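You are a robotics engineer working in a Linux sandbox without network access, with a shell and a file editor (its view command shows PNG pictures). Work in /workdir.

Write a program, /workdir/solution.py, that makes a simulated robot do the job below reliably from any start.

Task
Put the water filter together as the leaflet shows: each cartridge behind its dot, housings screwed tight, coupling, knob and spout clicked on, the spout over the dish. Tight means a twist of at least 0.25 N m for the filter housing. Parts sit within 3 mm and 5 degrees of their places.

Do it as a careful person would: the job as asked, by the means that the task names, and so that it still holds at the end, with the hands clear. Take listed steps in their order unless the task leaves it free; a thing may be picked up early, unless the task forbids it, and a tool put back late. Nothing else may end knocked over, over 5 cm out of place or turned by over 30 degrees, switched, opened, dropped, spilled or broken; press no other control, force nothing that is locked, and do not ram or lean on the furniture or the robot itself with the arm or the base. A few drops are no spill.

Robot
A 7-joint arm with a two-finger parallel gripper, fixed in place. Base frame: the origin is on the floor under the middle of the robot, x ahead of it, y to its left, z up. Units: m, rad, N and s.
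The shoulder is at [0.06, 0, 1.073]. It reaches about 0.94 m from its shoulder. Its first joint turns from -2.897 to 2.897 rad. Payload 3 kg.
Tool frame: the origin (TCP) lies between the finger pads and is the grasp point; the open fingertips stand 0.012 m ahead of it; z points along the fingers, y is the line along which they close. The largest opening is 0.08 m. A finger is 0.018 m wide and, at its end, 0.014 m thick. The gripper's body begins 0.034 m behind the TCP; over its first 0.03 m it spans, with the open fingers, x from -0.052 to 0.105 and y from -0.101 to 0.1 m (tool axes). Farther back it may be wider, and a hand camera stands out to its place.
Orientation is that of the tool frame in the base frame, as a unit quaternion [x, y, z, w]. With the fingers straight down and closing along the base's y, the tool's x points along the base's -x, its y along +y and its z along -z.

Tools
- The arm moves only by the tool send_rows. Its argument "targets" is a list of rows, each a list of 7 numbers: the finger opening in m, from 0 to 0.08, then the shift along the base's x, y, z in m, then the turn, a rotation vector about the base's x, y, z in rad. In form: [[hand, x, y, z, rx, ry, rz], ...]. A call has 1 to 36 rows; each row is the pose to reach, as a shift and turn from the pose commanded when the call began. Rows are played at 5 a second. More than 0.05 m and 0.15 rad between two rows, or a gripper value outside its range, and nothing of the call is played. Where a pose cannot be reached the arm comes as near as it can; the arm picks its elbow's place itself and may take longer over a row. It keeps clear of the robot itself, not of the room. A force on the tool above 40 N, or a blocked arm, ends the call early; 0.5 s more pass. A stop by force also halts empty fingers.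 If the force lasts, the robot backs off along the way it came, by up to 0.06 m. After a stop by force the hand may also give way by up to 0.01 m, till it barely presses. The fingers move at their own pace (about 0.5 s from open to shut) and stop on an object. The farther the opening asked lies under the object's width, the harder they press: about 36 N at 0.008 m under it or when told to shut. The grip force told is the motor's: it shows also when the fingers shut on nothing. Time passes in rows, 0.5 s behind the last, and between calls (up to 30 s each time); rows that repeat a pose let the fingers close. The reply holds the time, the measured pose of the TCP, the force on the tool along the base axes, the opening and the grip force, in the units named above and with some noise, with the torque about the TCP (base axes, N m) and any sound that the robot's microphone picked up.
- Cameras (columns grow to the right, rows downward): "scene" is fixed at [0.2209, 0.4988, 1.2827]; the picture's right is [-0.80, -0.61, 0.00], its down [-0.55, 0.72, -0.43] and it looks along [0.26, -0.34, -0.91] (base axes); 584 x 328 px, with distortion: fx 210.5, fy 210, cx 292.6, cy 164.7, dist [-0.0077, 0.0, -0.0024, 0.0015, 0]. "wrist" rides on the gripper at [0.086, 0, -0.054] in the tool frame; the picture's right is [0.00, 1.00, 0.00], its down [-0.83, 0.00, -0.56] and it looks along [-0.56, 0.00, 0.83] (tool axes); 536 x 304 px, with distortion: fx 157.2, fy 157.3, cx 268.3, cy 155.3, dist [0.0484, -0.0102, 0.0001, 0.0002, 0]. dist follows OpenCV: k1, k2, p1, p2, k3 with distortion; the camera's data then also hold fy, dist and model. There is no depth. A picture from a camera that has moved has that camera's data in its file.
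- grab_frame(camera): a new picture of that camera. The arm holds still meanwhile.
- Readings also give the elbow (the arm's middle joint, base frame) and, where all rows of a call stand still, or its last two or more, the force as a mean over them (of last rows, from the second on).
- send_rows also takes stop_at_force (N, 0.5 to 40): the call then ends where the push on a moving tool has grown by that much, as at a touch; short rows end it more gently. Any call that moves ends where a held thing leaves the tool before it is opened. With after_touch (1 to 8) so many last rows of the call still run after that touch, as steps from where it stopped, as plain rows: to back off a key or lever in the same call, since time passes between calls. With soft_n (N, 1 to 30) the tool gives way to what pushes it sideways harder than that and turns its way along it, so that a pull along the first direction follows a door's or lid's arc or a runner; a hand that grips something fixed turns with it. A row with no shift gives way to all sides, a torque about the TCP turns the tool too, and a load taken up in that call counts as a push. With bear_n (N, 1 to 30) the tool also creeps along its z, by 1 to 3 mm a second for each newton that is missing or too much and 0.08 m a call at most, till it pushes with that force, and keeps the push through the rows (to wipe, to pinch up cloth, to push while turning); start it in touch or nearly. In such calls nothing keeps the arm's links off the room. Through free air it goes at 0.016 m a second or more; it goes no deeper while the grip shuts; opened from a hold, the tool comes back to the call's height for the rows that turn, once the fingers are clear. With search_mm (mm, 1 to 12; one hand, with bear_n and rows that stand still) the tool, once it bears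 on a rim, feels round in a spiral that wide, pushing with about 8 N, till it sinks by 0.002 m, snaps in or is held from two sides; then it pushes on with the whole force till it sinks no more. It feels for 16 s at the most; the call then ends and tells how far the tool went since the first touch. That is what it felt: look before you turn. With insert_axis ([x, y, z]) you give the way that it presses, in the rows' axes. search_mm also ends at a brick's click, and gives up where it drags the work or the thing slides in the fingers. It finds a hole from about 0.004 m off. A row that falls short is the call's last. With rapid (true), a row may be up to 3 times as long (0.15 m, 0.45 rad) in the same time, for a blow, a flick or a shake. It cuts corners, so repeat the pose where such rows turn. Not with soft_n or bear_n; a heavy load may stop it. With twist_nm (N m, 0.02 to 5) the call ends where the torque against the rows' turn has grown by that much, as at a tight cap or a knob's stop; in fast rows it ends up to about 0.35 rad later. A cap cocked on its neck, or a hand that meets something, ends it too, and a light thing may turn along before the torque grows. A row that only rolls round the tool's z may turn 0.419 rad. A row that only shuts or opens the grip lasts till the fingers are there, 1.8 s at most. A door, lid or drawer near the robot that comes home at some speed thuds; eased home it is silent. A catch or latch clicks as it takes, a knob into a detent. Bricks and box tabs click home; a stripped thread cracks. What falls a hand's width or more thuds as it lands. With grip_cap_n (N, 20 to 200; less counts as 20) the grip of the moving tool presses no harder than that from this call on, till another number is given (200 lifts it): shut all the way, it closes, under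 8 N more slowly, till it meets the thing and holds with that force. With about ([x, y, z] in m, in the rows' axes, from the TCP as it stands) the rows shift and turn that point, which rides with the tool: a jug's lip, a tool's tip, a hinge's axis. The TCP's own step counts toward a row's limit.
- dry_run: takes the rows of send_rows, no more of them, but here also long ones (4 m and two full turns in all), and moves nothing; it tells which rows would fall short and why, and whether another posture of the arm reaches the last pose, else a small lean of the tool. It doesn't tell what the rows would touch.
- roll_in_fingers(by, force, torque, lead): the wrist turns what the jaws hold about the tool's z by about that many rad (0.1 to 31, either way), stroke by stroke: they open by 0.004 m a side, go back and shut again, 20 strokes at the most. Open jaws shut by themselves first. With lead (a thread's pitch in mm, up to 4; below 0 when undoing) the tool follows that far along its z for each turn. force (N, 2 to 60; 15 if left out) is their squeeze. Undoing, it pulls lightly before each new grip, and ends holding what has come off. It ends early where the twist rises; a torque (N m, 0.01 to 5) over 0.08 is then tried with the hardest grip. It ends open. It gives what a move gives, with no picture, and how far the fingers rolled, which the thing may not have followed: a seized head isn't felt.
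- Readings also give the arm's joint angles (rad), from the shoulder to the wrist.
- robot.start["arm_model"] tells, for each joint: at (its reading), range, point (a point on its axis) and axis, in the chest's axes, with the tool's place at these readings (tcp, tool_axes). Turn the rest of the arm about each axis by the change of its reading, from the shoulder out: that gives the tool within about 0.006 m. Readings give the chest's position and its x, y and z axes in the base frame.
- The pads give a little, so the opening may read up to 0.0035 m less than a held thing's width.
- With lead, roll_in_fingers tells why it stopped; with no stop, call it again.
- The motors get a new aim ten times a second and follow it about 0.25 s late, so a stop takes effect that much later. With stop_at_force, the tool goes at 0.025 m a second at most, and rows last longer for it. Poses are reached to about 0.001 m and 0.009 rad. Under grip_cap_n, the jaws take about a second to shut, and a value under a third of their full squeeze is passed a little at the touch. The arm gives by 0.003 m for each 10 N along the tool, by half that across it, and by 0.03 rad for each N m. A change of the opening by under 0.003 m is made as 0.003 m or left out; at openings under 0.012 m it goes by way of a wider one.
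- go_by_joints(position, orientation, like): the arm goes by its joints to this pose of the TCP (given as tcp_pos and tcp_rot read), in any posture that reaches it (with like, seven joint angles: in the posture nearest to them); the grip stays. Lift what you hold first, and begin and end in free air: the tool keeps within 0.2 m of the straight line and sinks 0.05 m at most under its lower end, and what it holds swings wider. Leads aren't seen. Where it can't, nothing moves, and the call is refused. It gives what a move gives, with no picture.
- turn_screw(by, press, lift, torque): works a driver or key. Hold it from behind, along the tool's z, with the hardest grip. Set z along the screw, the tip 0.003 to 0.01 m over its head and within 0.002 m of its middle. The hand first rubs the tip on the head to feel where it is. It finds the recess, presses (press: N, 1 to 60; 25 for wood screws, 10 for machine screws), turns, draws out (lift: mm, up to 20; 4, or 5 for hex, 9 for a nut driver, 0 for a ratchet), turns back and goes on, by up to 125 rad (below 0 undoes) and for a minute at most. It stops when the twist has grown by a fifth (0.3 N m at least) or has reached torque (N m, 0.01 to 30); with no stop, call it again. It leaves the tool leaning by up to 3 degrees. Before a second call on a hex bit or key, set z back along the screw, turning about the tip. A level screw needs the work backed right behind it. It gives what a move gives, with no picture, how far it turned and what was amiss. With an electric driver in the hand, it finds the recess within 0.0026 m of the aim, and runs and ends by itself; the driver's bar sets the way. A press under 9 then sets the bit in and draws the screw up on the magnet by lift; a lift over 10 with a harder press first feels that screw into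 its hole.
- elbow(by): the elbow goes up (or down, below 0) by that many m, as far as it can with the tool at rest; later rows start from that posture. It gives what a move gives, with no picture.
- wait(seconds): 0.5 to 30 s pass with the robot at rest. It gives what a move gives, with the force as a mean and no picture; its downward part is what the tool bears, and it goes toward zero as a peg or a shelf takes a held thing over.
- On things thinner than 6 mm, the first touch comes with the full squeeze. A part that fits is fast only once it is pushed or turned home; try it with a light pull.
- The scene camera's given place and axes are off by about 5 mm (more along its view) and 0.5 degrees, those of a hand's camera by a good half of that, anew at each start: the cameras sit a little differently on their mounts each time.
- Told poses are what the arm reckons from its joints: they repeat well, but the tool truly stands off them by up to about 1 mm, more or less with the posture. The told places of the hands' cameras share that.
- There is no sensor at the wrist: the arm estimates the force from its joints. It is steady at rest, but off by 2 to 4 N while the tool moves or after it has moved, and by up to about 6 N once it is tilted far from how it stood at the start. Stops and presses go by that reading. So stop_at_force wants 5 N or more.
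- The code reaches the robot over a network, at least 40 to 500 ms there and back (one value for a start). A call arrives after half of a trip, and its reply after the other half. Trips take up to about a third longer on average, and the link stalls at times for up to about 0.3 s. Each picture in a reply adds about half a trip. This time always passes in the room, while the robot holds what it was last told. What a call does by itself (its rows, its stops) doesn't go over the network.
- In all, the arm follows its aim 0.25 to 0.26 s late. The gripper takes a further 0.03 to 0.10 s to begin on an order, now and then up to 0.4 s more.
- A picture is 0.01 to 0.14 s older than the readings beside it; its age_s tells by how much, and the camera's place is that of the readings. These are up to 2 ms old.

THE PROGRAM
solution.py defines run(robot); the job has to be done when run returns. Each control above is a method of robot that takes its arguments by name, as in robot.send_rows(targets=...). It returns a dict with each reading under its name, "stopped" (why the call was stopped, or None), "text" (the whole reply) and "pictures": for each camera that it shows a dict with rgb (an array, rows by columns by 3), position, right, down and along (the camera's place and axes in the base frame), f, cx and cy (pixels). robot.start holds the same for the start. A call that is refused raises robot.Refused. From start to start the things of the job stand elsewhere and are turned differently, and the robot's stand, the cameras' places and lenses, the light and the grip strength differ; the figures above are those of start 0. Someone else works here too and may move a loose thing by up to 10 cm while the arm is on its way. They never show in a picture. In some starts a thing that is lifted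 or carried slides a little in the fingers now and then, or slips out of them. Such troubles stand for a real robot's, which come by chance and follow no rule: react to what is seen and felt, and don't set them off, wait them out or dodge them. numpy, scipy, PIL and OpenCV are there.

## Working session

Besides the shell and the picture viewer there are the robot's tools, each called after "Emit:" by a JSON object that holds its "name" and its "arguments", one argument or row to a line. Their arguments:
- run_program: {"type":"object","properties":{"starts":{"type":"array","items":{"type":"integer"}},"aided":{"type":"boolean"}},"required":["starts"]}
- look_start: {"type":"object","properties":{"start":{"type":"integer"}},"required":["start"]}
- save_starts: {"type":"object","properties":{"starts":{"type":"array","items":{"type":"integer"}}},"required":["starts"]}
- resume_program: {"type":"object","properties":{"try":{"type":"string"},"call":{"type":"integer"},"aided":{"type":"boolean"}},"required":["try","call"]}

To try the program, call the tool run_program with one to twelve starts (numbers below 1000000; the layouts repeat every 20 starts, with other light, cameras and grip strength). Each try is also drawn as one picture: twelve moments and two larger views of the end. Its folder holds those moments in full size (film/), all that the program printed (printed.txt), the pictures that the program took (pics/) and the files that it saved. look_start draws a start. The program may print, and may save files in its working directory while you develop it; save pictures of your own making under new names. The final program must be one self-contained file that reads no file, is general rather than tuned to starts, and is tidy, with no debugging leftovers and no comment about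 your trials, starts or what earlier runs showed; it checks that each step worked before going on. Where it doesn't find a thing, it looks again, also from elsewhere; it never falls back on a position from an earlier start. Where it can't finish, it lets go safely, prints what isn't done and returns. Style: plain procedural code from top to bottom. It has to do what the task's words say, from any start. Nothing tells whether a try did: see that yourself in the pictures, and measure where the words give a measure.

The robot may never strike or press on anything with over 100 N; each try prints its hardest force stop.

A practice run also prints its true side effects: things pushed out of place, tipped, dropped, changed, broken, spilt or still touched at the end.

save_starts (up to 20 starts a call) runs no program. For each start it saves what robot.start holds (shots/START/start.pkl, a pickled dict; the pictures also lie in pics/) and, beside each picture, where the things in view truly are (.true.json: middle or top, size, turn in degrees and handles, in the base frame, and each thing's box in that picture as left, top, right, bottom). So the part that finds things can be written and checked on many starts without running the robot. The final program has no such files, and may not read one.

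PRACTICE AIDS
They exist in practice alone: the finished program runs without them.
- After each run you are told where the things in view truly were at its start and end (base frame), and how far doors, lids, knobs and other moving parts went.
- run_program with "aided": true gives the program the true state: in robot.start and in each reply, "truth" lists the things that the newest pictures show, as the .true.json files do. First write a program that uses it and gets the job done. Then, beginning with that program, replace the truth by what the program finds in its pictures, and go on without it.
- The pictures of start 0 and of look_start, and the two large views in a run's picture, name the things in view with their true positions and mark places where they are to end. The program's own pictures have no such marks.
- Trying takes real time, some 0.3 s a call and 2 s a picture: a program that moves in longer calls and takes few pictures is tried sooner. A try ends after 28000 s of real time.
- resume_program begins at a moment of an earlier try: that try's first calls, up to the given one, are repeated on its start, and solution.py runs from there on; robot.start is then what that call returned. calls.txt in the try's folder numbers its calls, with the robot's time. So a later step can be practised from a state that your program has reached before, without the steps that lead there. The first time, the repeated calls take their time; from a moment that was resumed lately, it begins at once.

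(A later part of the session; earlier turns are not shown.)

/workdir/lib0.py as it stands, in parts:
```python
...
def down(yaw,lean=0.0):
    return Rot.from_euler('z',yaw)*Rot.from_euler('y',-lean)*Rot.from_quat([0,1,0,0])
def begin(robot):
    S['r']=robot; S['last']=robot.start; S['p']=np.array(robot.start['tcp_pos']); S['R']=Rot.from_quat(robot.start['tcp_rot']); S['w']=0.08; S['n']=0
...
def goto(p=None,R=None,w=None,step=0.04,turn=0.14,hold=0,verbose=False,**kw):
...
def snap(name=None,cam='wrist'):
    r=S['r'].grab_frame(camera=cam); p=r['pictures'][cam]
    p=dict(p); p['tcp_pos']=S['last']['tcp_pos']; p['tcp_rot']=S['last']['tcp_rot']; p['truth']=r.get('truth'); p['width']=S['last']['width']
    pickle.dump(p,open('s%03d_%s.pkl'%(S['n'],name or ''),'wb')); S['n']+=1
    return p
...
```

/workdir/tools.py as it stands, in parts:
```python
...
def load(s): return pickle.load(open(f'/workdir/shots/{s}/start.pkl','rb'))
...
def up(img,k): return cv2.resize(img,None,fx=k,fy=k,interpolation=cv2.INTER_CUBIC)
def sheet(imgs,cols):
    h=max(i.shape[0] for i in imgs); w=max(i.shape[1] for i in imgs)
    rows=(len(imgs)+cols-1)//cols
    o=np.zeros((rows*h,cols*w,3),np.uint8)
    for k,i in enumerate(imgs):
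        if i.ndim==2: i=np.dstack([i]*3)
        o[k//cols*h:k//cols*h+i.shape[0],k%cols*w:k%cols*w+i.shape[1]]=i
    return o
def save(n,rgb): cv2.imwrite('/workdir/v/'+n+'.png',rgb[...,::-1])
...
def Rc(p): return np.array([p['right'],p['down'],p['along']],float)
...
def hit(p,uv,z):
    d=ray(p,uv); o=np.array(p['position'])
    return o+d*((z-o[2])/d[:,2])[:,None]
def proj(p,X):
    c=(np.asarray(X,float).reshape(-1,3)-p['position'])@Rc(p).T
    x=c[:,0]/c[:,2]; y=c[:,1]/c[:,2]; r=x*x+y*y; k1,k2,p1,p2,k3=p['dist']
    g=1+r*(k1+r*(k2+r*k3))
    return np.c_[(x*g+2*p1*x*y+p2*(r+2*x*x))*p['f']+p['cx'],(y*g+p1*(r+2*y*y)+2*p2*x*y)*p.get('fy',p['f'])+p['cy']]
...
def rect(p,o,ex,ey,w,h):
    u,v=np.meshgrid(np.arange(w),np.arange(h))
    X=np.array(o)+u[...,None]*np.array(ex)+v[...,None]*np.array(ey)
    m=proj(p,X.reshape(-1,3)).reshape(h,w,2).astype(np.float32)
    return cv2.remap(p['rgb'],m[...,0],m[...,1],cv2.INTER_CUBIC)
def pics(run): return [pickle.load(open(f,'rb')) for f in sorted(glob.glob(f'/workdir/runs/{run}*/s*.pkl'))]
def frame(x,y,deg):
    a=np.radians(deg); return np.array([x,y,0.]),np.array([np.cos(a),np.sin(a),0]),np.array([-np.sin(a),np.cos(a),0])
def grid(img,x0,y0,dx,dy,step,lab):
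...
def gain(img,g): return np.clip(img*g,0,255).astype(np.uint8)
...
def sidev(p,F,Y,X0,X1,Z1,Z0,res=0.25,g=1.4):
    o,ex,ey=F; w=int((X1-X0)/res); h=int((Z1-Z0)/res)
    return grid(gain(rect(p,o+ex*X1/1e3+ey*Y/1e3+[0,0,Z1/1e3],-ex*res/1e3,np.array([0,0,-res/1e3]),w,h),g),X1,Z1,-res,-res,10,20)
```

View /workdir/v/a.png

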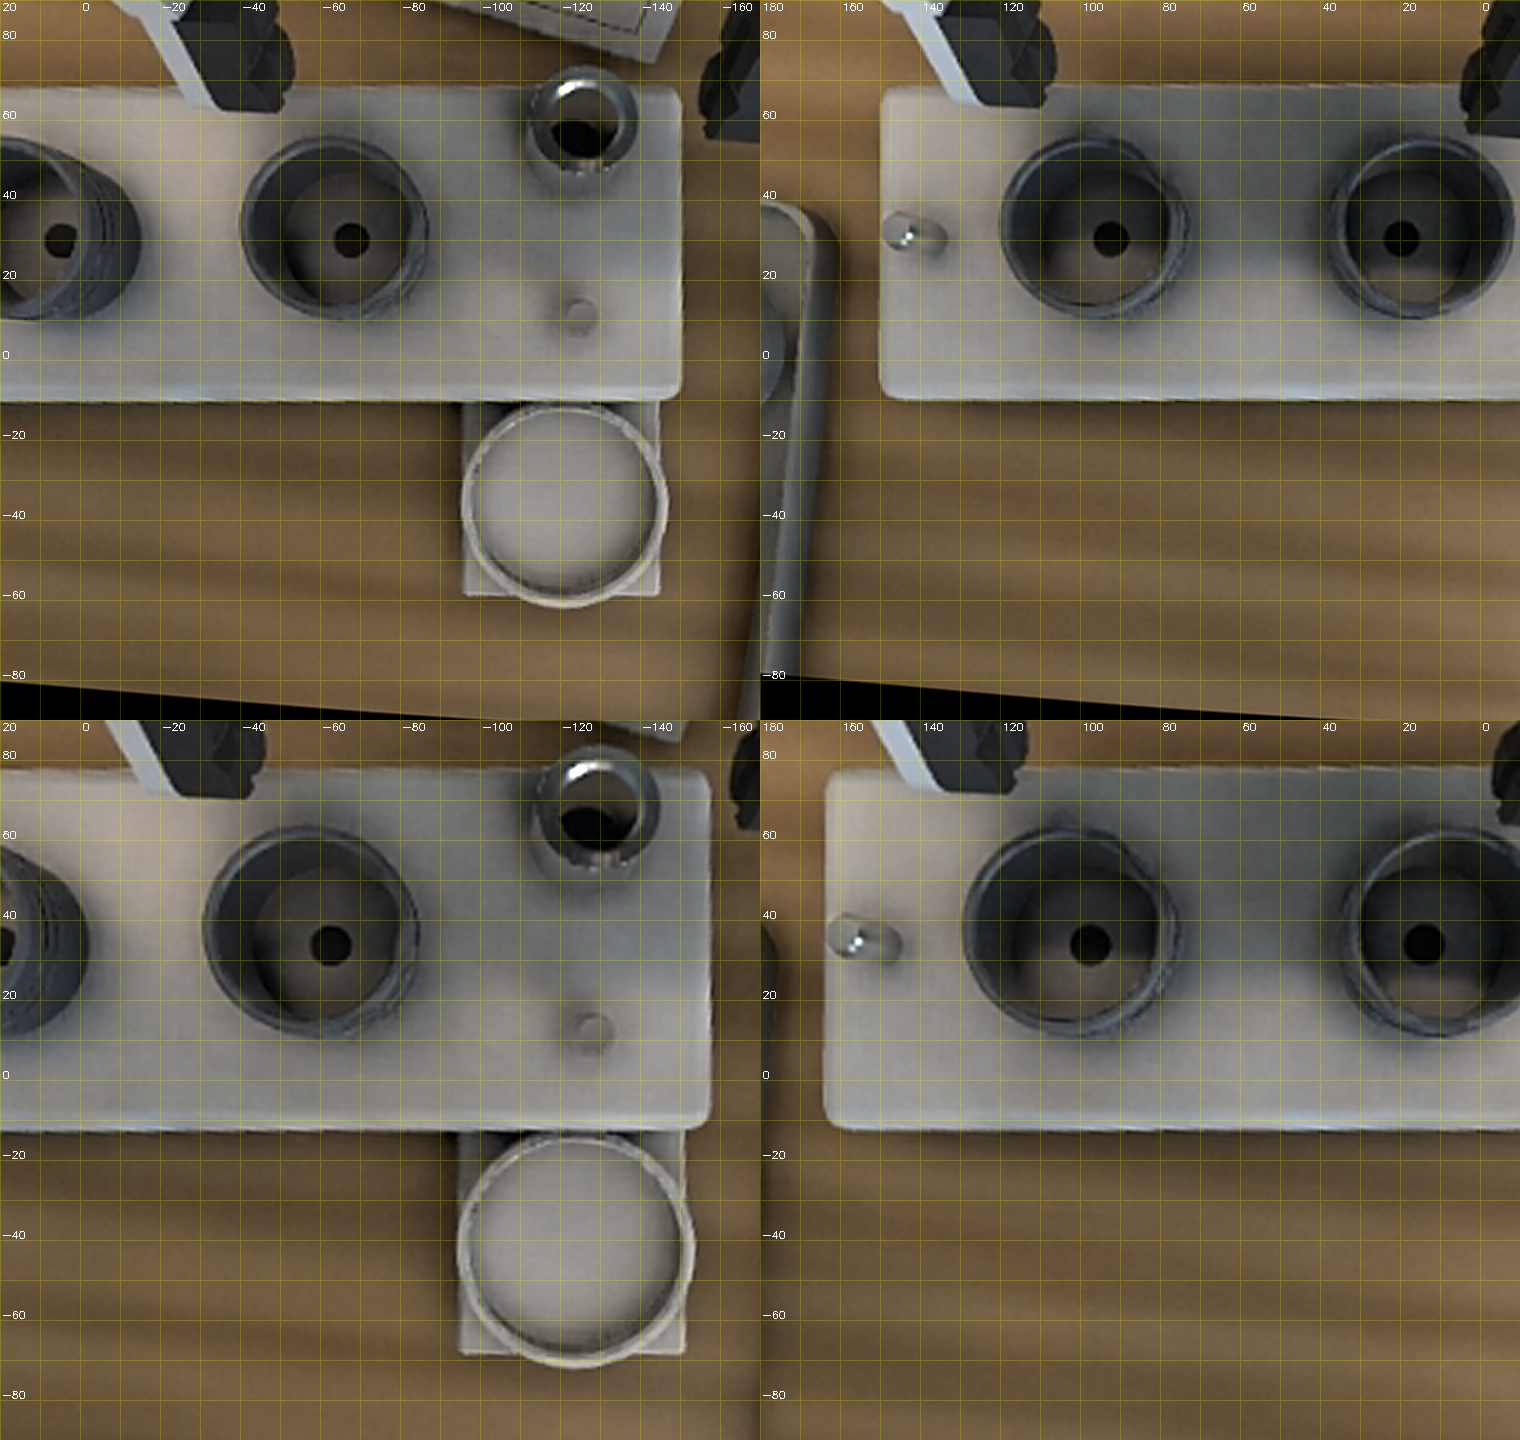

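```bash
cd /workdir; cat > fit0.py <<'EOF'
from tools import *
from scipy.spatial.transform import Rotation as Rot
from scipy.optimize import least_squares
from scipy.ndimage import map_coordinates
def mount(p,m):
    q=dict(p); R=Rc(p); u,_,vt=np.linalg.svd(R); R=u@vt
    q['position']=np.array(p['position'])+np.array(m[:3])/1e3@R
    R2=Rot.from_rotvec(np.radians(m[3:6])).as_matrix()@R
    q['right'],q['down'],q['along']=R2
    return q
def edges(solids,eye,n=48):
    P=[];T=[];I=[]
    for k,s in enumerate(solids):
        if s[0]=='tube':
            _,x,y,z0,z1,ro,ri,use=s; a=np.arange(n)*2*np.pi/n; c=np.c_[np.cos(a),np.sin(a),0*a]; t=np.c_[-np.sin(a),np.cos(a),0*a]
            for ch,r,z in (('t',ro,z1),('i',ri,z1),('b',ro,z0),('f',ri,z0)):
                if ch in use: P.append([x,y,z]+r*c); T.append(t); I+= [k]*n
            if 's' in use:
                d=eye[:2]-[x,y]; L=np.hypot(*d); b=np.arctan2(d[1],d[0]); h=np.arccos(min(ro/L,1))
                for sg in (1,-1):
                    zz=np.linspace(z0+1.5,z1-1.5,10); P.append(np.c_[0*zz+x+ro*np.cos(b+sg*h),0*zz+y+ro*np.sin(b+sg*h),zz]); T.append(np.tile([0,0,1.],(10,1))); I+=[k]*10
        elif s[0]=='line':
            a,b=np.array(s[1],float),np.array(s[2],float); u=np.linspace(0,1,s[3])[:,None]; P.append(a+(b-a)*u); T.append(np.tile((b-a)/np.linalg.norm(b-a),(s[3],1))); I+=[k]*s[3]
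        elif s[0]=='dot':
            _,x,y,z,r=s; a=np.arange(16)*2*np.pi/16; P.append([x,y,z]+r*np.c_[0*a,np.cos(a),np.sin(a)]); T.append(np.c_[0*a,-np.sin(a),np.cos(a)]); I+=[k]*16
    return np.vstack(P),np.vstack(T),np.array(I)
def hidden(solids,eye,P):
    d=eye-P; d/=np.linalg.norm(d,axis=1)[:,None]
    t=np.r_[np.arange(0.8,30,0.6),np.arange(30,200,2.)]
    Q=P[:,None]+d[:,None]*t[None,:,None]; h=np.zeros(len(P),bool)
    for s in solids:
        if s[0]=='tube':
            _,x,y,z0,z1,ro,ri,use=s; r=np.hypot(Q[...,0]-x,Q[...,1]-y)
            h|=((r<ro-0.3)&(r>(ri+0.3 if ri else -1))&(Q[...,2]>z0)&(Q[...,2]<z1-0.2)).any(1)
        elif s[0]=='box':
            h|=((Q>np.array(s[1])+0.5)&(Q<np.array(s[2])-0.5)).all(2).any(1)
    return h
def pose(x): return Rot.from_euler('z',x[2],degrees=True).as_matrix(),np.array([x[0],x[1],720.])
def fingermask(p):
    m=np.zeros(p['rgb'].shape[:2],np.uint8)
    for sg in (1,-1): cv2.fillPoly(m,[np.array([(268+sg*x,y) for x,y in ((55,198),(100,198),(200,304),(70,304),(55,255))])],1)
    return m
def match(p,uv,nn,rng):
    img=p.setdefault('sm',cv2.GaussianBlur(p['rgb'].astype(np.float32),(0,0),0.6))
    s=np.arange(-rng-0.5,rng+0.51,0.25); g=(uv[:,None]+nn[:,None]*s[None,:,None]).astype(np.float32)
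    tt=np.c_[-nn[:,1],nn[:,0]][:,None].astype(np.float32)
    v=sum(cv2.remap(img,*(g+k*tt).transpose(2,0,1),cv2.INTER_CUBIC) for k in (-1,0,1))/3
    v=np.log(v+15); d=np.linalg.norm(v[:,4:]-v[:,:-4],axis=2); s=s[2:-2]
    pk=(d[:,1:-1]>=d[:,:-2])&(d[:,1:-1]>d[:,2:]); sc=d[:,1:-1]*pk*np.exp(-(s[1:-1]/rng)**2); k=sc.argmax(1)+1; i=np.arange(len(k))
    a,b,c=d[i,k-1],d[i,k],d[i,k+1]; off=s[k]+0.25*0.5*(a-c)/np.minimum(a-2*b+c,-1e-9)
    return off,np.where(sc.max(1)>0,b,0)
def fit(views,shape,prm,free,rngs=(4,3,2,2,1.5),thr=0.07):
    prm=dict(prm)
    def geo(prm,p):
        cam=mount(p,[prm['m%d'%i] for i in range(6)]); R,o=pose([prm['X'],prm['Y'],prm['A']]); eye=(cam['position']*1e3-o)@R; S=shape(prm)
        P,T,I=edges(S,eye); return cam,R,o,eye,S,P,T,I
    for rng in rngs:
        obs=[]
        for p in views:
            cam,R,o,eye,S,P,T,I=geo(prm,p); uv=proj(cam,(P@R.T+o)/1e3); t=proj(cam,((P+0.1*T)@R.T+o)/1e3)-uv; t/=np.linalg.norm(t,axis=1)[:,None]; nn=np.c_[-t[:,1],t[:,0]]
            ok=~hidden(S,eye,P)&(uv[:,0]>4)&(uv[:,0]<531)&(uv[:,1]>4)&(uv[:,1]<299)&(((P@R.T+o)/1e3-cam['position'])@cam['along']>0.03)
            ok[ok]&=fingermask(p)[uv[ok,1].astype(int),uv[ok,0].astype(int)]==0
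            if ok.sum()<3: continue
            off,st=match(p,uv[ok],nn[ok],rng); idx=np.where(ok)[0][st>thr]; 
            obs.append((p,idx,nn[idx],(uv[idx]*nn[idx]).sum(1)+off[st>thr],np.minimum(st[st>thr]/0.25,1)))
        def res(x):
            q=dict(prm); q.update(zip(free,x)); out=[]
            for p,idx,nn,d,w in obs:
                cam,R,o,eye,S,P,T,I=geo(q,p); out.append(w*((proj(cam,(P[idx]@R.T+o)/1e3)*nn).sum(1)-d))
            return np.concatenate(out+[0.05*(x-x0)])
        x0=np.array([prm[k] for k in free],float); r=least_squares(res,x0,loss='soft_l1',f_scale=0.3,diff_step=None,max_nfev=8)
        prm.update(zip(free,r.x))
    print('n',len(r.fun),'med',np.median(abs(r.fun)).round(3),{k:round(float(prm[k]),2) for k in free})
    return prm
def draw(p,shape,prm,k=3,g=1.4,crop=True):
    cam=mount(p,[prm['m%d'%i] for i in range(6)]); R,o=pose([prm['X'],prm['Y'],prm['A']]); eye=(cam['position']*1e3-o)@R; S=shape(prm)
    P,T,I=edges(S,eye); uv=proj(cam,(P@R.T+o)/1e3)[~hidden(S,eye,P)]
    im=gain(up(p['rgb'],k),g)
    for u in uv: cv2.circle(im,(int(round((u[0]+.5)*k-.5)),int(round((u[1]+.5)*k-.5))),1,(0,255,0),-1)
    if crop:
        lo=np.maximum((uv.min(0)-10)*k,0).astype(int); hi=((uv.max(0)+10)*k).astype(int); im=im[lo[1]:hi[1],lo[0]:hi[0]]
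    return np.ascontiguousarray(im[::-1,::-1])
def base(q):
    S=[('box',(-45,-160,0),(45,160,q['zt'])),('line',(q['xb'],-152,q['zb']),(q['xb'],152,q['zb']),40),('line',(-38,q['ye'],q['zb']),(38,q['ye'],q['zb']),12),('line',(-38,-q['ye'],q['zb']),(38,-q['ye'],q['zb']),12)]
    for k in (-1,0,1):
        S.append(('tube',q['nx'],q['ny']+k*q['sp'],q['zt'],q['zn'],q['ro'],q['ri'],'tibs'))
        S.append(('tube',q['nx'],q['ny']+k*q['sp'],q['zh']-.01,q['zh'],q['rh'],0,'t'))
        S.append(('dot',q['xd'],q['ny']+k*q['sp'],q['zd'],q['rd']))
    S.append(('tube',q['sx'],q['sy'],q['zt'],q['zs'],q['sro'],q['sri'],'tis'))
    S.append(('tube',q['kx'],q['ky'],q['zt'],q['zk'],q['kr'],0,'s'))
    S.append(('tube',q['cx'],q['cy'],q['zt'],q['zc'],q['cr'],0,'s'))
    S.append(('tube',q['dx'],q['dy'],q['dz0'],q['dz1'],q['dro'],q['dri'],'ti'))
    return S
EOF
cat > t1.py <<'EOF'
from fit0 import *
P=pics('004'); Q=pics('003'); V=P[6:13]+P[16:20]+[P[23]]+Q[3:7]
q=dict(X=464+32.5,Y=144.3,A=4,m0=0,m1=0,m2=0,m3=0,m4=0,m5=0,zt=30,zb=28,xb=44.5,ye=159.5,nx=0,ny=15,sp=80,zn=48,ro=23,ri=20,zh=31,rh=5,xd=-45,zd=15,rd=6,sx=27,sy=-128,zs=46,sro=14,sri=10,kx=-20,ky=-128,zk=44,kr=4,cx=0,cy=142,zc=44,cr=4.5,dx=-77.5,dy=-128,dz0=5,dz1=10,dro=32,dri=29)
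M=['m%d'%i for i in range(6)]
q=fit(V,base,q,['X','Y','A']+M,rngs=(6,5,4,3,2))
q=fit(V,base,q,[k for k in q if k not in('zn','zk','zc','dz0','xb')],rngs=(3,3,2,2,1.5,1.5))
pickle.dump(q,open('q.pkl','wb'))
save('a',sheet([draw(p,base,q,2.2,crop=False)[150:600,100:1100] for p in (P[6],P[8],P[11],P[12],P[18],P[23])],2))
EOF
time python3 t1.py
```

```text
n 8151 med 0.649 {'X': 494.94, 'Y': 145.2, 'A': 3.96, 'm0': -1.5, 'm1': -3.63, 'm2': 3.65, 'm3': 0.76, 'm4': -0.47, 'm5': -0.09}
n 8322 med 0.343 {'X': 494.86, 'Y': 145.91, 'A': 4.0, 'm0': -1.06, 'm1': -1.68, 'm2': 4.71, 'm3': 0.39, 'm4': -0.32, 'm5': -0.11, 'zt': 30.88, 'zb': 28.0, 'ye': 159.5, 'nx': 0.69, 'ny': 13.9, 'sp': 80.21, 'ro': 21.89, 'ri': 18.91, 'zh': 30.88, 'rh': 4.55, 'xd': -44.99, 'zd': 16.43, 'rd': 6.98, 'sx': 25.68, 'sy': -127.5, 'zs': 47.55, 'sro': 12.75, 'sri': 7.93, 'kx': -21.11, 'ky': -127.84, 'kr': 4.54, 'cx': 1.18, 'cy': 142.82, 'cr': 3.52, 'dx': -77.06, 'dy': -127.68, 'dz1': 12.49, 'dro': 32.33, 'dri': 29.38}Traceback (most recent call last):
  File "/workdir/t1.py", line 8, in <module>
    save('a',sheet([draw(p,base,q,2.2,crop=False)[150:600,100:1100] for p in (P[6],P[8],P[11],P[12],P[18],P[23])],2))
                    ~~~~^^^^^^^^^^^^^^^^^^^^^^^^^
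  File "/workdir/fit0.py", line 79, in draw
    for u in uv: cv2.circle(im,(int(round((u[0]+.5)*k-.5)),int(round((u[1]+.5)*k-.5))),1,(0,255,0),-1)
                 ~~~~~~~~~~^^^^^^^^^^^^^^^^^^^^^^^^^^^^^^^^^^^^^^^^^^^^^^^^^^^^^^^^^^^^^^^^^^^^^^^^^^^
cv2.error: OpenCV(4.12.0) :-1: error: (-5:Bad argument) in function 'circle'
> Overload resolution failed:
>  - Can't parse 'center'. Sequence item with index 0 has a wrong type
>  - Can't parse 'center'. Sequence item with index 0 has a wrong type


real	0m29.474s
user	0m34.142s
sys	0m0.395s
```

View /workdir/v/a.png

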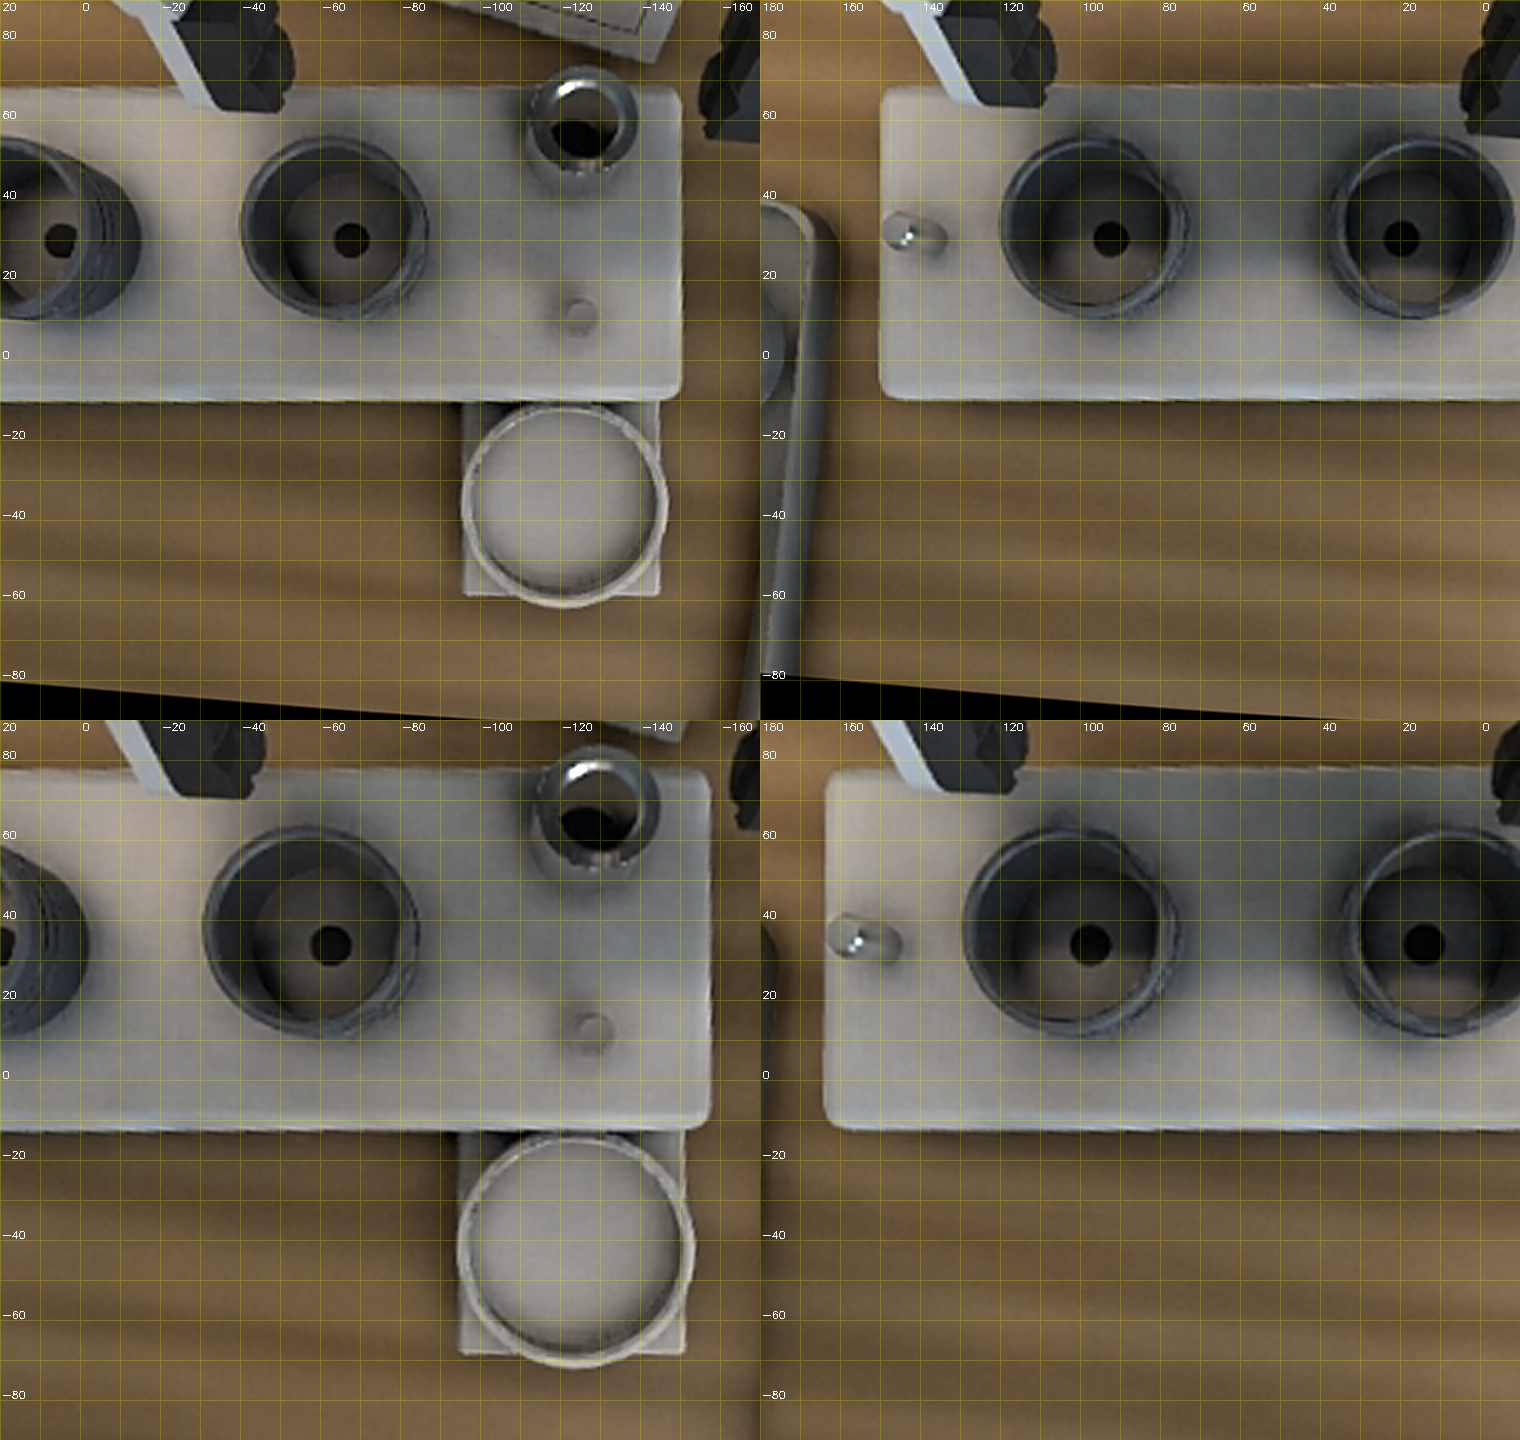

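```bash
cd /workdir; sed -i 's/uv=proj(cam,(P@R.T+o)\/1e3)\[~hidden(S,eye,P)\]/uv=proj(cam,(P@R.T+o)\/1e3)[~hidden(S,eye,P)]; uv=uv[(abs(uv-[268,152])<[268,152]).all(1)]/' fit0.py
cat > t1.py <<'EOF'
from fit0 import *
P=pics('004'); Q=pics('003'); V=P[6:13]+P[16:20]+[P[23]]+Q[3:7]
q=pickle.load(open('q.pkl','rb'))
q=fit(V,base,q,[k for k in q if k not in('zk','zc','dz0','xb','nx','ny')],rngs=(3,2,2,1.5,1.5,1.5))
pickle.dump(q,open('q.pkl','wb'))
for p in V: fit([p],base,q,['X','Y','A'],rngs=(2,1.5))
save('a',sheet([draw(p,base,q,2.2,crop=False)[200:600,200:1100] for p in (P[6],P[8],P[11],P[12],P[18],P[23])],2))
EOF
rm v/a.png; time python3 t1.py
```

```text
n 8457 med 0.286 {'X': 494.76, 'Y': 145.49, 'A': 3.96, 'm0': -1.5, 'm1': -2.25, 'm2': 6.03, 'm3': 0.3, 'm4': -0.32, 'm5': -0.12, 'zt': 29.61, 'zb': 28.0, 'ye': 159.5, 'sp': 80.14, 'zn': 46.4, 'ro': 21.93, 'ri': 18.89, 'zh': 29.47, 'rh': 4.58, 'xd': -44.82, 'zd': 15.21, 'rd': 6.94, 'sx': 25.52, 'sy': -127.28, 'zs': 46.15, 'sro': 12.88, 'sri': 7.91, 'kx': -21.18, 'ky': -127.63, 'kr': 4.84, 'cx': 1.21, 'cy': 142.7, 'cr': 3.56, 'dx': -77.45, 'dy': -127.36, 'dz1': 12.44, 'dro': 32.13, 'dri': 28.53}
n 514 med 0.223 {'X': 494.8, 'Y': 145.52, 'A': 3.98}
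n 770 med 0.197 {'X': 494.71, 'Y': 145.63, 'A': 3.96}
n 562 med 0.246 {'X': 494.69, 'Y': 145.73, 'A': 4.02}
n 635 med 0.213 {'X': 494.78, 'Y': 145.69, 'A': 4.0}
n 731 med 0.234 {'X': 494.78, 'Y': 145.39, 'A': 3.99}
n 677 med 0.322 {'X': 494.87, 'Y': 145.06, 'A': 3.88}
n 687 med 0.321 {'X': 494.94, 'Y': 145.18, 'A': 3.96}
n 494 med 0.222 {'X': 494.16, 'Y': 145.21, 'A': 3.98}
n 222 med 0.233 {'X': 494.31, 'Y': 145.41, 'A': 3.86}
n 188 med 0.227 {'X': 495.04, 'Y': 145.57, 'A': 3.8}
n 57 med 0.135 {'X': 495.8, 'Y': 145.24, 'A': 3.65}
n 186 med 0.358 {'X': 493.09, 'Y': 144.25, 'A': 3.03}
n 820 med 0.271 {'X': 494.18, 'Y': 145.31, 'A': 3.95}
n 781 med 0.282 {'X': 494.81, 'Y': 145.43, 'A': 3.93}
n 636 med 0.24 {'X': 494.99, 'Y': 145.59, 'A': 3.98}
n 581 med 0.242 {'X': 495.0, 'Y': 145.63, 'A': 3.91}
real	0m21.932s
user	0m24.324s
sys	0m0.299s
```

View /workdir/v/a.png

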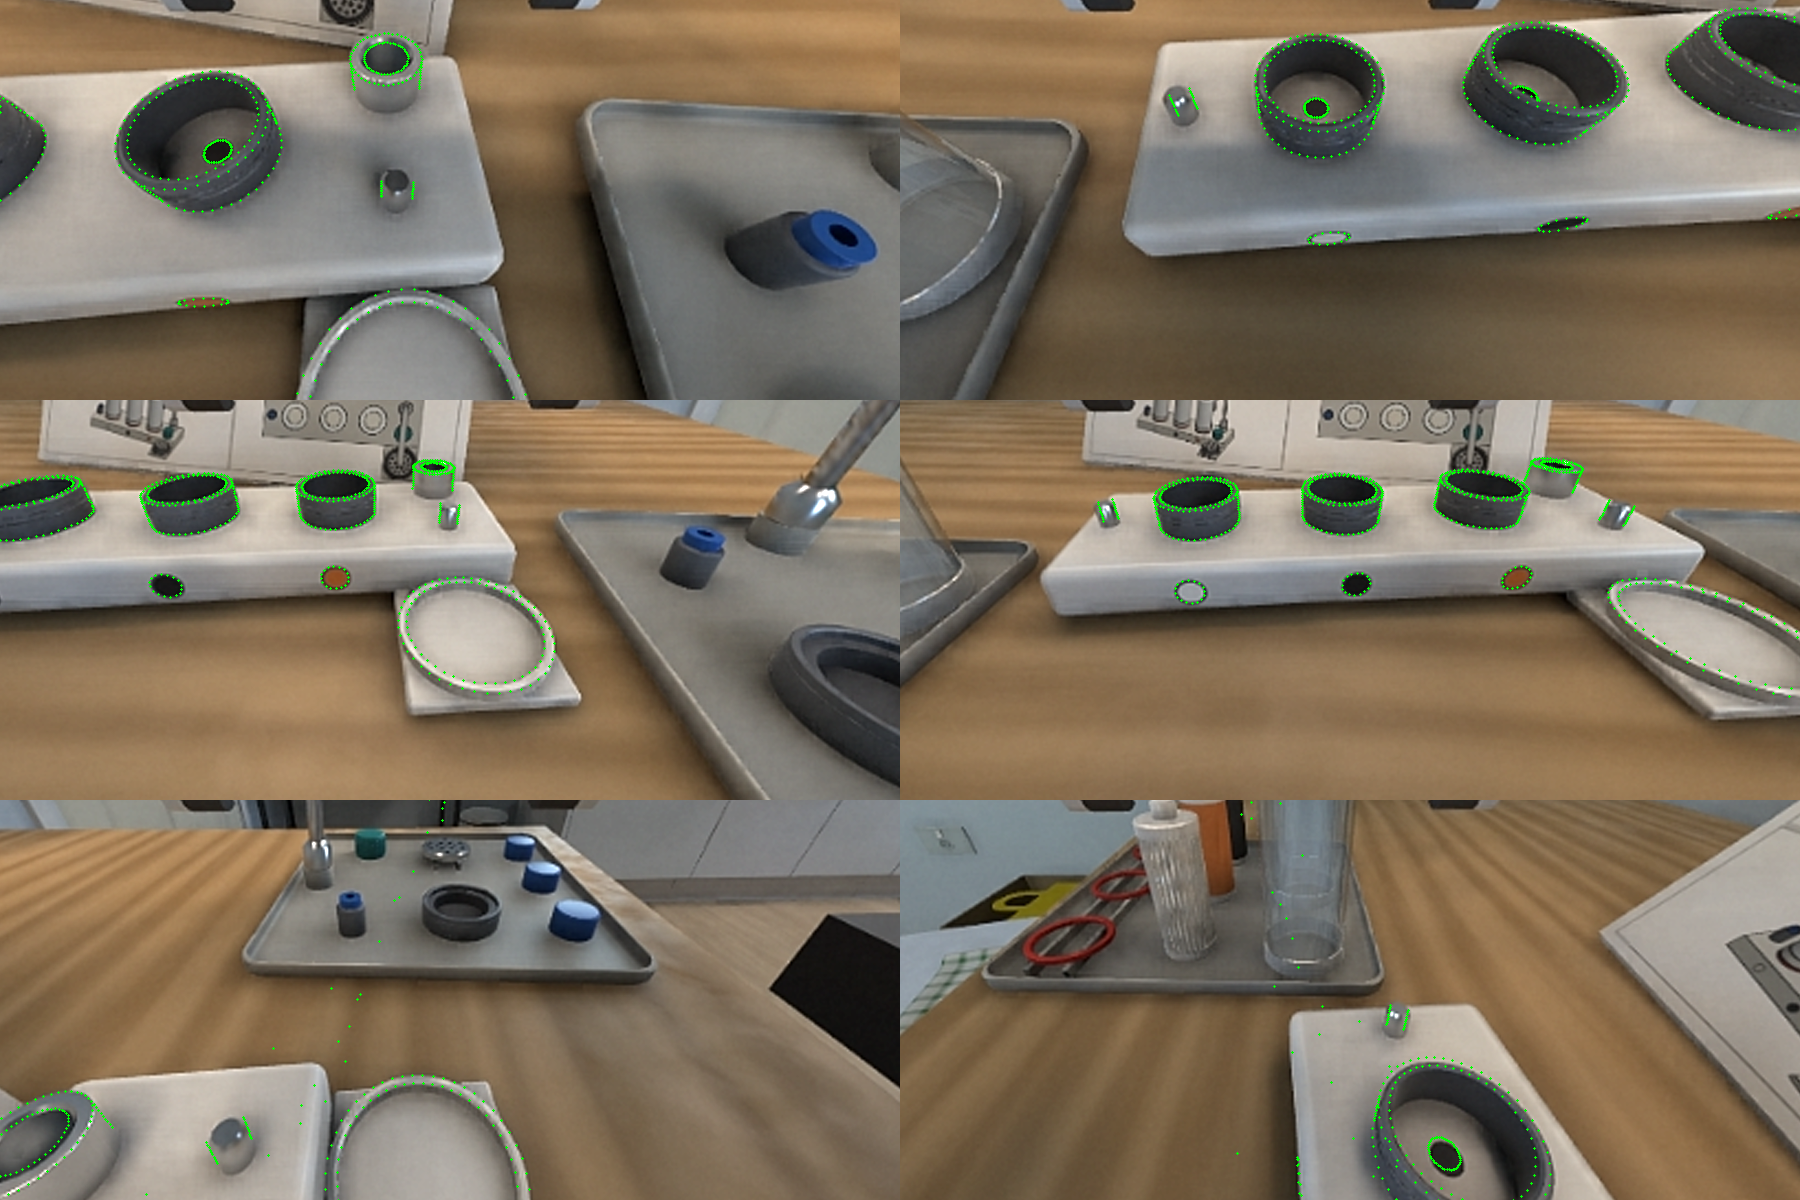

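```bash
cd /workdir; cat > t2.py <<'EOF'
from fit0 import *
P=pics('004'); q0=pickle.load(open('q.pkl','rb'))
M={'m%d'%i:q0['m%d'%i] for i in range(6)}; m=list(M.values())
def small(q):
    S=[('tube',0,0,4,q['dz'],q['dro'],q['dri'],'tibs'),('tube',0,0,q['dz3'],q['dz2'],q['dri'],q['dri2'],'i'),('tube',0,-120,q['gz0'],q['gz'],q['gr'],0,'tb')]
    for y in (10,-60,-130): S.append(('tube',-76,y,4,22,q['cr'],0,'tbs'))
    S+=[('tube',78,15,4,q['pz'],q['pr'],0,'tbs'),('tube',78,15,q['pz2'],q['pz3'],q['pr2'],q['pri'],'ti'),('tube',q['kx'],q['ky'],4,q['kz'],q['kr'],0,'tbs')]
    S+=[('tube',q['sx'],q['sy'],55,150,q['sr'],0,'s'),('tube',q['sx'],q['sy'],4,q['hz'],q['hr'],0,'bs'),('tube',q['sx'],q['sy'],q['hz'],q['cz'],q['cr2'],0,'s')]
    return S
q=dict(M,X=387.3,Y=-155.5,A=-3,dz=22,dro=28,dri=24,dz2=16,dz3=8,dri2=20,gz0=12,gz=20,gr=24,cr=14,pz=25,pr=10,pz2=30,pz3=32,pr2=8,pri=3,kx=78,ky=-125,kz=24,kr=15,sx=95,sy=-60,sr=6,hz=18,hr=13,cz=36,cr2=12)
V=P[14:20]
q=fit(V,small,q,['X','Y','A'],rngs=(6,4,3,2))
print(hit(mount(P[18],m),[[535-(60+298/1.5),303-(616-456)/1.5]],0.745), hit(mount(P[19],m),[[535-(60+(881-630)/1.5),303-(603-456)/1.5]],0.726))
print(tri([(mount(P[18],m),[535-(60+262/1.5),303-(625-456)/1.5]),(mount(P[15],m),[535-(60+371/1.5),303-(100)/1.5])]))
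q=fit(V,small,q,['kx','ky','sx','sy'],rngs=(8,6,4,3,2))
q=fit(V,small,q,[k for k in q if k not in M and k not in('cz','pz2','dz3')],rngs=(3,2,2,1.5))
pickle.dump(q,open('q2.pkl','wb'))
F=frame(q['X']/1e3,q['Y']/1e3,q['A'])
def tf(p): return mount(p,m)
save('a',sheet([sidev(tf(P[18]),F,q['sy'],-40,130,920,715,0.3),sidev(tf(P[19]),F,q['sy'],-40,130,920,715,0.3),draw(P[19],small,q,3)[:680,:700]],3))
EOF
rm v/a.png; python3 t2.py
```

```text
n 4110 med 0.489 {'X': 385.68, 'Y': -151.89, 'A': -2.82}
[[ 0.45750272 -0.28244444  0.745     ]] [[ 0.50165348 -0.2196375   0.726     ]]
[ 0.49975912 -0.21956691  0.75440002]
n 4190 med 0.461 {'kx': 78.7, 'ky': -133.94, 'sx': 94.44, 'sy': -59.27}
n 4342 med 0.334 {'X': 385.54, 'Y': -151.99, 'A': -2.87, 'dz': 19.08, 'dro': 27.42, 'dri': 25.79, 'dz2': 16.14, 'dri2': 19.64, 'gz0': 9.56, 'gz': 18.85, 'gr': 21.93, 'cr': 13.56, 'pz': 25.71, 'pr': 9.19, 'pz3': 31.4, 'pr2': 3.17, 'pri': 0.44, 'kx': 78.71, 'ky': -133.76, 'kz': 25.49, 'kr': 15.18, 'sx': 94.64, 'sy': -56.59, 'sr': 9.51, 'hz': 17.14, 'hr': 11.75, 'cr2': 12.0}
```

View /workdir/v/a.png

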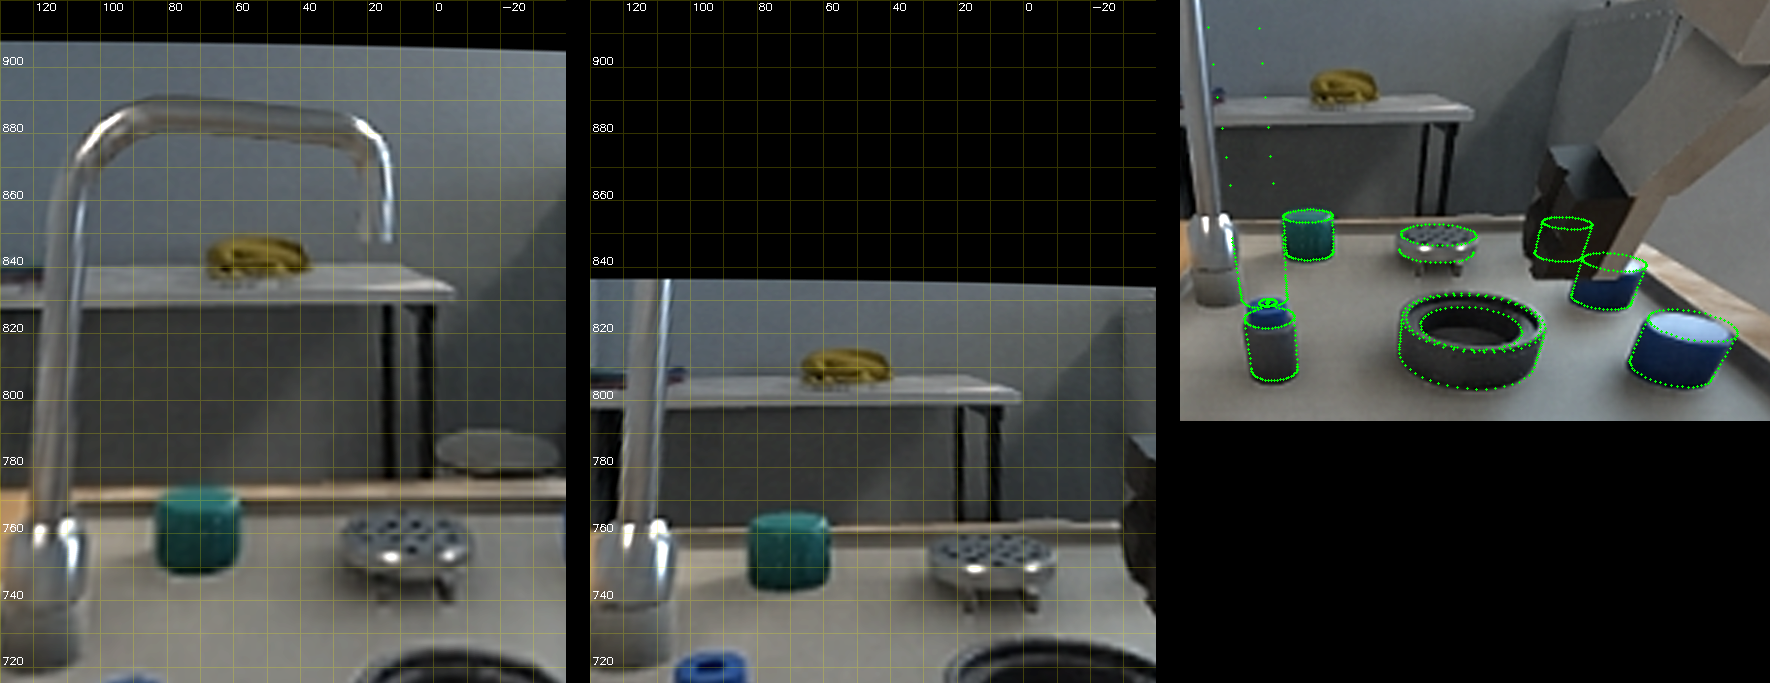

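```bash
cd /workdir; cat > body.py <<'EOF'
def run(robot):
    begin(robot)
    goto([0.35,0.25,1.0],down(0))
    sc=robot.start['pictures']['scene']
    for yaw in (-0.92,-0.92+1.57,-0.92-1.57):
        goto([0.40,0.26,0.93],down(yaw),hold=1); snap('hand','scene')
    goto([0.40,0.26,1.0],down(-0.92),hold=1)
    for R in (down(-0.92,0.0),):
        pass
    base=Rot.from_euler('z',-0.92)
    for roll in (0,1.57,-1.57):
        R=base*Rot.from_euler('y',0.6)*Rot.from_euler('z',roll)*Rot.from_quat([0,1,0,0])
        goto([0.33,0.32,0.98],R,hold=1); snap('hand','scene')
    goto([0.42,0.1,1.0],down(-1.57))
    goto([0.44,0.0,0.87],down(-1.57,0.4),hold=1); snap('small')
    goto([0.44,-0.03,0.85],down(-1.57,0.4),hold=1); snap('small')
    goto([0.44,0.0,0.95],down(-1.57,0.0),hold=1); snap('small')
    goto([0.44,0.0,1.0],down(-1.0,0.0),hold=1); snap('small')
    goto([0.44,-0.17,0.97],down(0,0.0),hold=1); snap('small')
    goto([0.50,-0.18,0.94],down(0,0.0),hold=1); snap('small')
    goto([0.50,-0.18,0.96],down(0.8,0.0),hold=1); snap('small')
    goto([0.50,0.1,1.05],down(0,0.0),hold=1)
    goto([0.45,0.1,1.1],down(-2.6,0.0),hold=1); snap('back')
    goto([0.45,0.1,1.15],down(-3.14,0.6),hold=1); snap('back')
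EOF
cat lib0.py body.py > solution.py
```

```text
(no output)
```

Emit:
{"name": "run_program", "arguments": {
  "starts": [0]
}}

```text
start 0: the program ran to its end; ended at 64 s after 34 calls; force stops 0; side effects: none; picture: runs/005_start0/film.png
truly, at the start (base frame, m): water filter base middle [0.464, 0.142, 0.744], turned -86.0 degrees; housing seal middle [0.297, 0.552, 0.734], turned -2.0 degrees; sediment cartridge middle [0.371, 0.384, 0.775], turned -2.0 degrees; cartridge cap middle [0.318, -0.104, 0.733], turned -5.0 degrees; housing seal middle [0.294, 0.467, 0.734], turned -2.0 degrees; carbon cartridge middle [0.376, 0.544, 0.775], turned -2.0 degrees; cartridge cap middle [0.312, -0.174, 0.733], turned -5.0 degrees; housing seal middle [0.291, 0.382, 0.734], turned -2.0 degrees; ceramic cartridge middle [0.374, 0.464, 0.775], turned -2.0 degrees; cartridge cap middle [0.306, -0.243, 0.733], turned -5.0 degrees; drip dish middle [0.392, -0.12, 0.733], turned -5.0 degrees; drip grille middle [0.382, -0.24, 0.736], turned -5.0 degrees; filter housing middle [0.457, 0.546, 0.79], turned -2.0 degrees; filter housing middle [0.453, 0.461, 0.79], turned -2.0 degrees; filter housing middle [0.45, 0.376, 0.79], turned -2.0 degrees; inlet coupling middle [0.471, -0.112, 0.738], turned -5.0 degrees
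truly, at the end (base frame, m): water filter base middle [0.464, 0.142, 0.744], turned -86.0 degrees; housing seal middle [0.297, 0.552, 0.734], turned -2.0 degrees; sediment cartridge middle [0.371, 0.384, 0.775], turned -2.0 degrees; cartridge cap middle [0.318, -0.104, 0.733], turned -5.0 degrees; housing seal middle [0.294, 0.467, 0.734], turned -2.0 degrees; carbon cartridge middle [0.376, 0.544, 0.775], turned -2.0 degrees; cartridge cap middle [0.312, -0.174, 0.733], turned -5.0 degrees; housing seal middle [0.291, 0.382, 0.734], turned -2.0 degrees; ceramic cartridge middle [0.374, 0.464, 0.775], turned -2.0 degrees; cartridge cap middle [0.306, -0.243, 0.733], turned -5.0 degrees; drip dish middle [0.392, -0.12, 0.733], turned -5.0 degrees; drip grille middle [0.382, -0.24, 0.736], turned -5.0 degrees; filter housing middle [0.457, 0.546, 0.79], turned -2.0 degrees; filter housing middle [0.453, 0.461, 0.79], turned -2.0 degrees; filter housing middle [0.45, 0.376, 0.79], turned -2.0 degrees; inlet coupling middle [0.471, -0.112, 0.738], turned -5.0 degrees
07, 2.616, -0.082, 0.646, 0.063]
  t 14.9 p [0.4, 0.26, 0.9295] F [-2.2, 1.3, -3.1] T [-0.11, -0.24, -0.06] w 0.08 0.0 stop None q [-0.815, -1.072, 1.454, 2.519, 1.18, 1.234, 2.072]
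  t 19.0 p [0.3999, 0.2601, 0.9993] F [-2.8, 0.3, -3.5] T [-0.06, -0.38, 0.01] w 0.08 0.0 stop None q [-0.649, -0.813, 1.229, 2.496, 0.848, 1.157, 0.67]
  t 21.1 p [0.3297, 0.3199, 0.9798] F [-1.3, -0.7, 0.8] T [0.18, -0.26, -0.08] w 0.08 0.1 stop None q [-0.525, -0.538, 1.136, 2.564, 1.161, 1.293, 0.546]
  t 25.2 p [0.3299, 0.3198, 0.9803] F [-1.3, -0.7, -0.4] T [0.19, -0.21, -0.12] w 0.08 0.1 stop None q [-0.374, -0.419, 1.009, 2.576, 1.079, 1.178, -0.977]
  t 31.5 p [0.3293, 0.3202, 0.9797] F [-1.4, -1.4, -1.4] T [0.29, -0.16, -0.16] w 0.08 0.1 stop None q [-0.644, -0.702, 1.218, 2.555, 1.257, 1.44, 2.072]
  t 34.6 p [0.4204, 0.0998, 0.9994] F [-1.6, 0.0, -3.1] T [-0.02, -0.16, -0.09] w 0.08 0.1 stop None q [-0.749, -0.777, 1.004, 2.665, 0.731, 1.096, 1.009]
  t 36.7 p [0.4393, -0.0001, 0.8696] F [-2.1, 3.9, -2.2] T [-0.52, -0.23, 0.02] w 0.08 0.0 stop None q [-1.307, -0.712, 1.662, 2.73, 0.634, 0.588, 1.059]
  t 38.6 p [0.4399, -0.0299, 0.8499] F [-1.4, 4.0, -3.9] T [-0.59, -0.11, -0.03] w 0.08 0.1 stop None q [-1.471, -0.674, 1.772, 2.738, 0.651, 0.476, 0.998]
  t 41.0 p [0.4397, 0.0008, 0.9497] F [-1.8, 1.7, -1.1] T [-0.12, -0.31, -0.08] w 0.08 0.1 stop None q [-1.021, -0.597, 1.091, 2.71, 0.709, 0.871, 0.787]
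  t 43.7 p [0.4395, 0.0003, 0.9993] F [-0.7, 0.9, -2.8] T [-0.11, -0.08, -0.1] w 0.08 0.1 stop None q [-0.873, -0.634, 0.88, 2.672, 0.579, 0.986, 0.291]
  t 47.0 p [0.4401, -0.1698, 0.9694] F [-2.2, 1.7, -2.6] T [-0.12, -0.24, -0.17] w 0.08 0.1 stop None q [-0.974, -0.279, 0.565, 2.621, 0.216, 0.773, -0.846]
  t 49.1 p [0.5001, -0.1798, 0.9399] F [-2.5, 0.3, -1.5] T [0.07, -0.28, -0.03] w 0.08 0.1 stop None q [-1.011, -0.014, 0.623, 2.459, 0.016, 0.695, -0.661]
  t 52.0 p [0.4998, -0.1797, 0.9598] F [-1.6, 2.3, -3.2] T [-0.21, -0.23, -0.11] w 0.08 0.0 stop None q [-0.958, -0.061, 0.572, 2.445, 0.049, 0.749, -1.487]
  t 55.4 p [0.4995, 0.1007, 1.0495] F [-0.7, -0.2, -3.2] T [0.04, -0.12, -0.07] w 0.08 0.0 stop None q [-0.808, -0.471, 0.965, 2.396, 0.436, 1.075, -0.382]
  t 60.3 p [0.4497, 0.0999, 1.0998] F [0.2, 0.5, -2.1] T [0.08, -0.08, -0.07] w 0.08 0.1 stop None q [-1.086, -1.089, 1.004, 2.396, 0.848, 1.55, 1.864]
  t 63.2 p [0.4503, 0.1, 1.1499] F [-2.0, 1.6, -0.1] T [-0.17, -0.21, 0.17] w 0.08 0.1 stop None q [-1.724, -1.297, 1.115, 1.824, 0.719, 2.398, 2.073]
```

```bash
cd /workdir; cat > t3.py <<'EOF'
from fit0 import *
P=pics('005')
ims=[]
for p in P[:6]:
    R=Rot.from_quat(p['tcp_rot']); o=np.array(p['tcp_pos'])
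    ez=R.apply([0,0,1]); d=p['position']-o
    # rectify on whichever tool plane faces the camera
    ex,ey=R.apply([1,0,0]),R.apply([0,1,0]); e=ex if abs(d@ey)>abs(d@ex) else ey
    res=0.6
    im=rect(p,o-e*0.16-ez*0.26,e*res/1e3,ez*res/1e3,int(320/res),int(290/res))
    im=grid(gain(im,1.6),-160,-260,res,res,20,40); cv2.putText(im,'x' if e is ex else 'y',(20,40),0,1,(255,255,255)); ims.append(im)
    print(np.round(R.inv().apply(d),3))
save('a',sheet(ims,3))
EOF
rm v/a.png; python3 t3.py
```

```text
[ 0.299  0.002 -0.352]
[-0.001  0.298 -0.353]
[ 0.082 -0.288 -0.353]
[ 0.326  0.111 -0.131]
[-0.111  0.325 -0.131]
[ 0.11  -0.325 -0.132]
```

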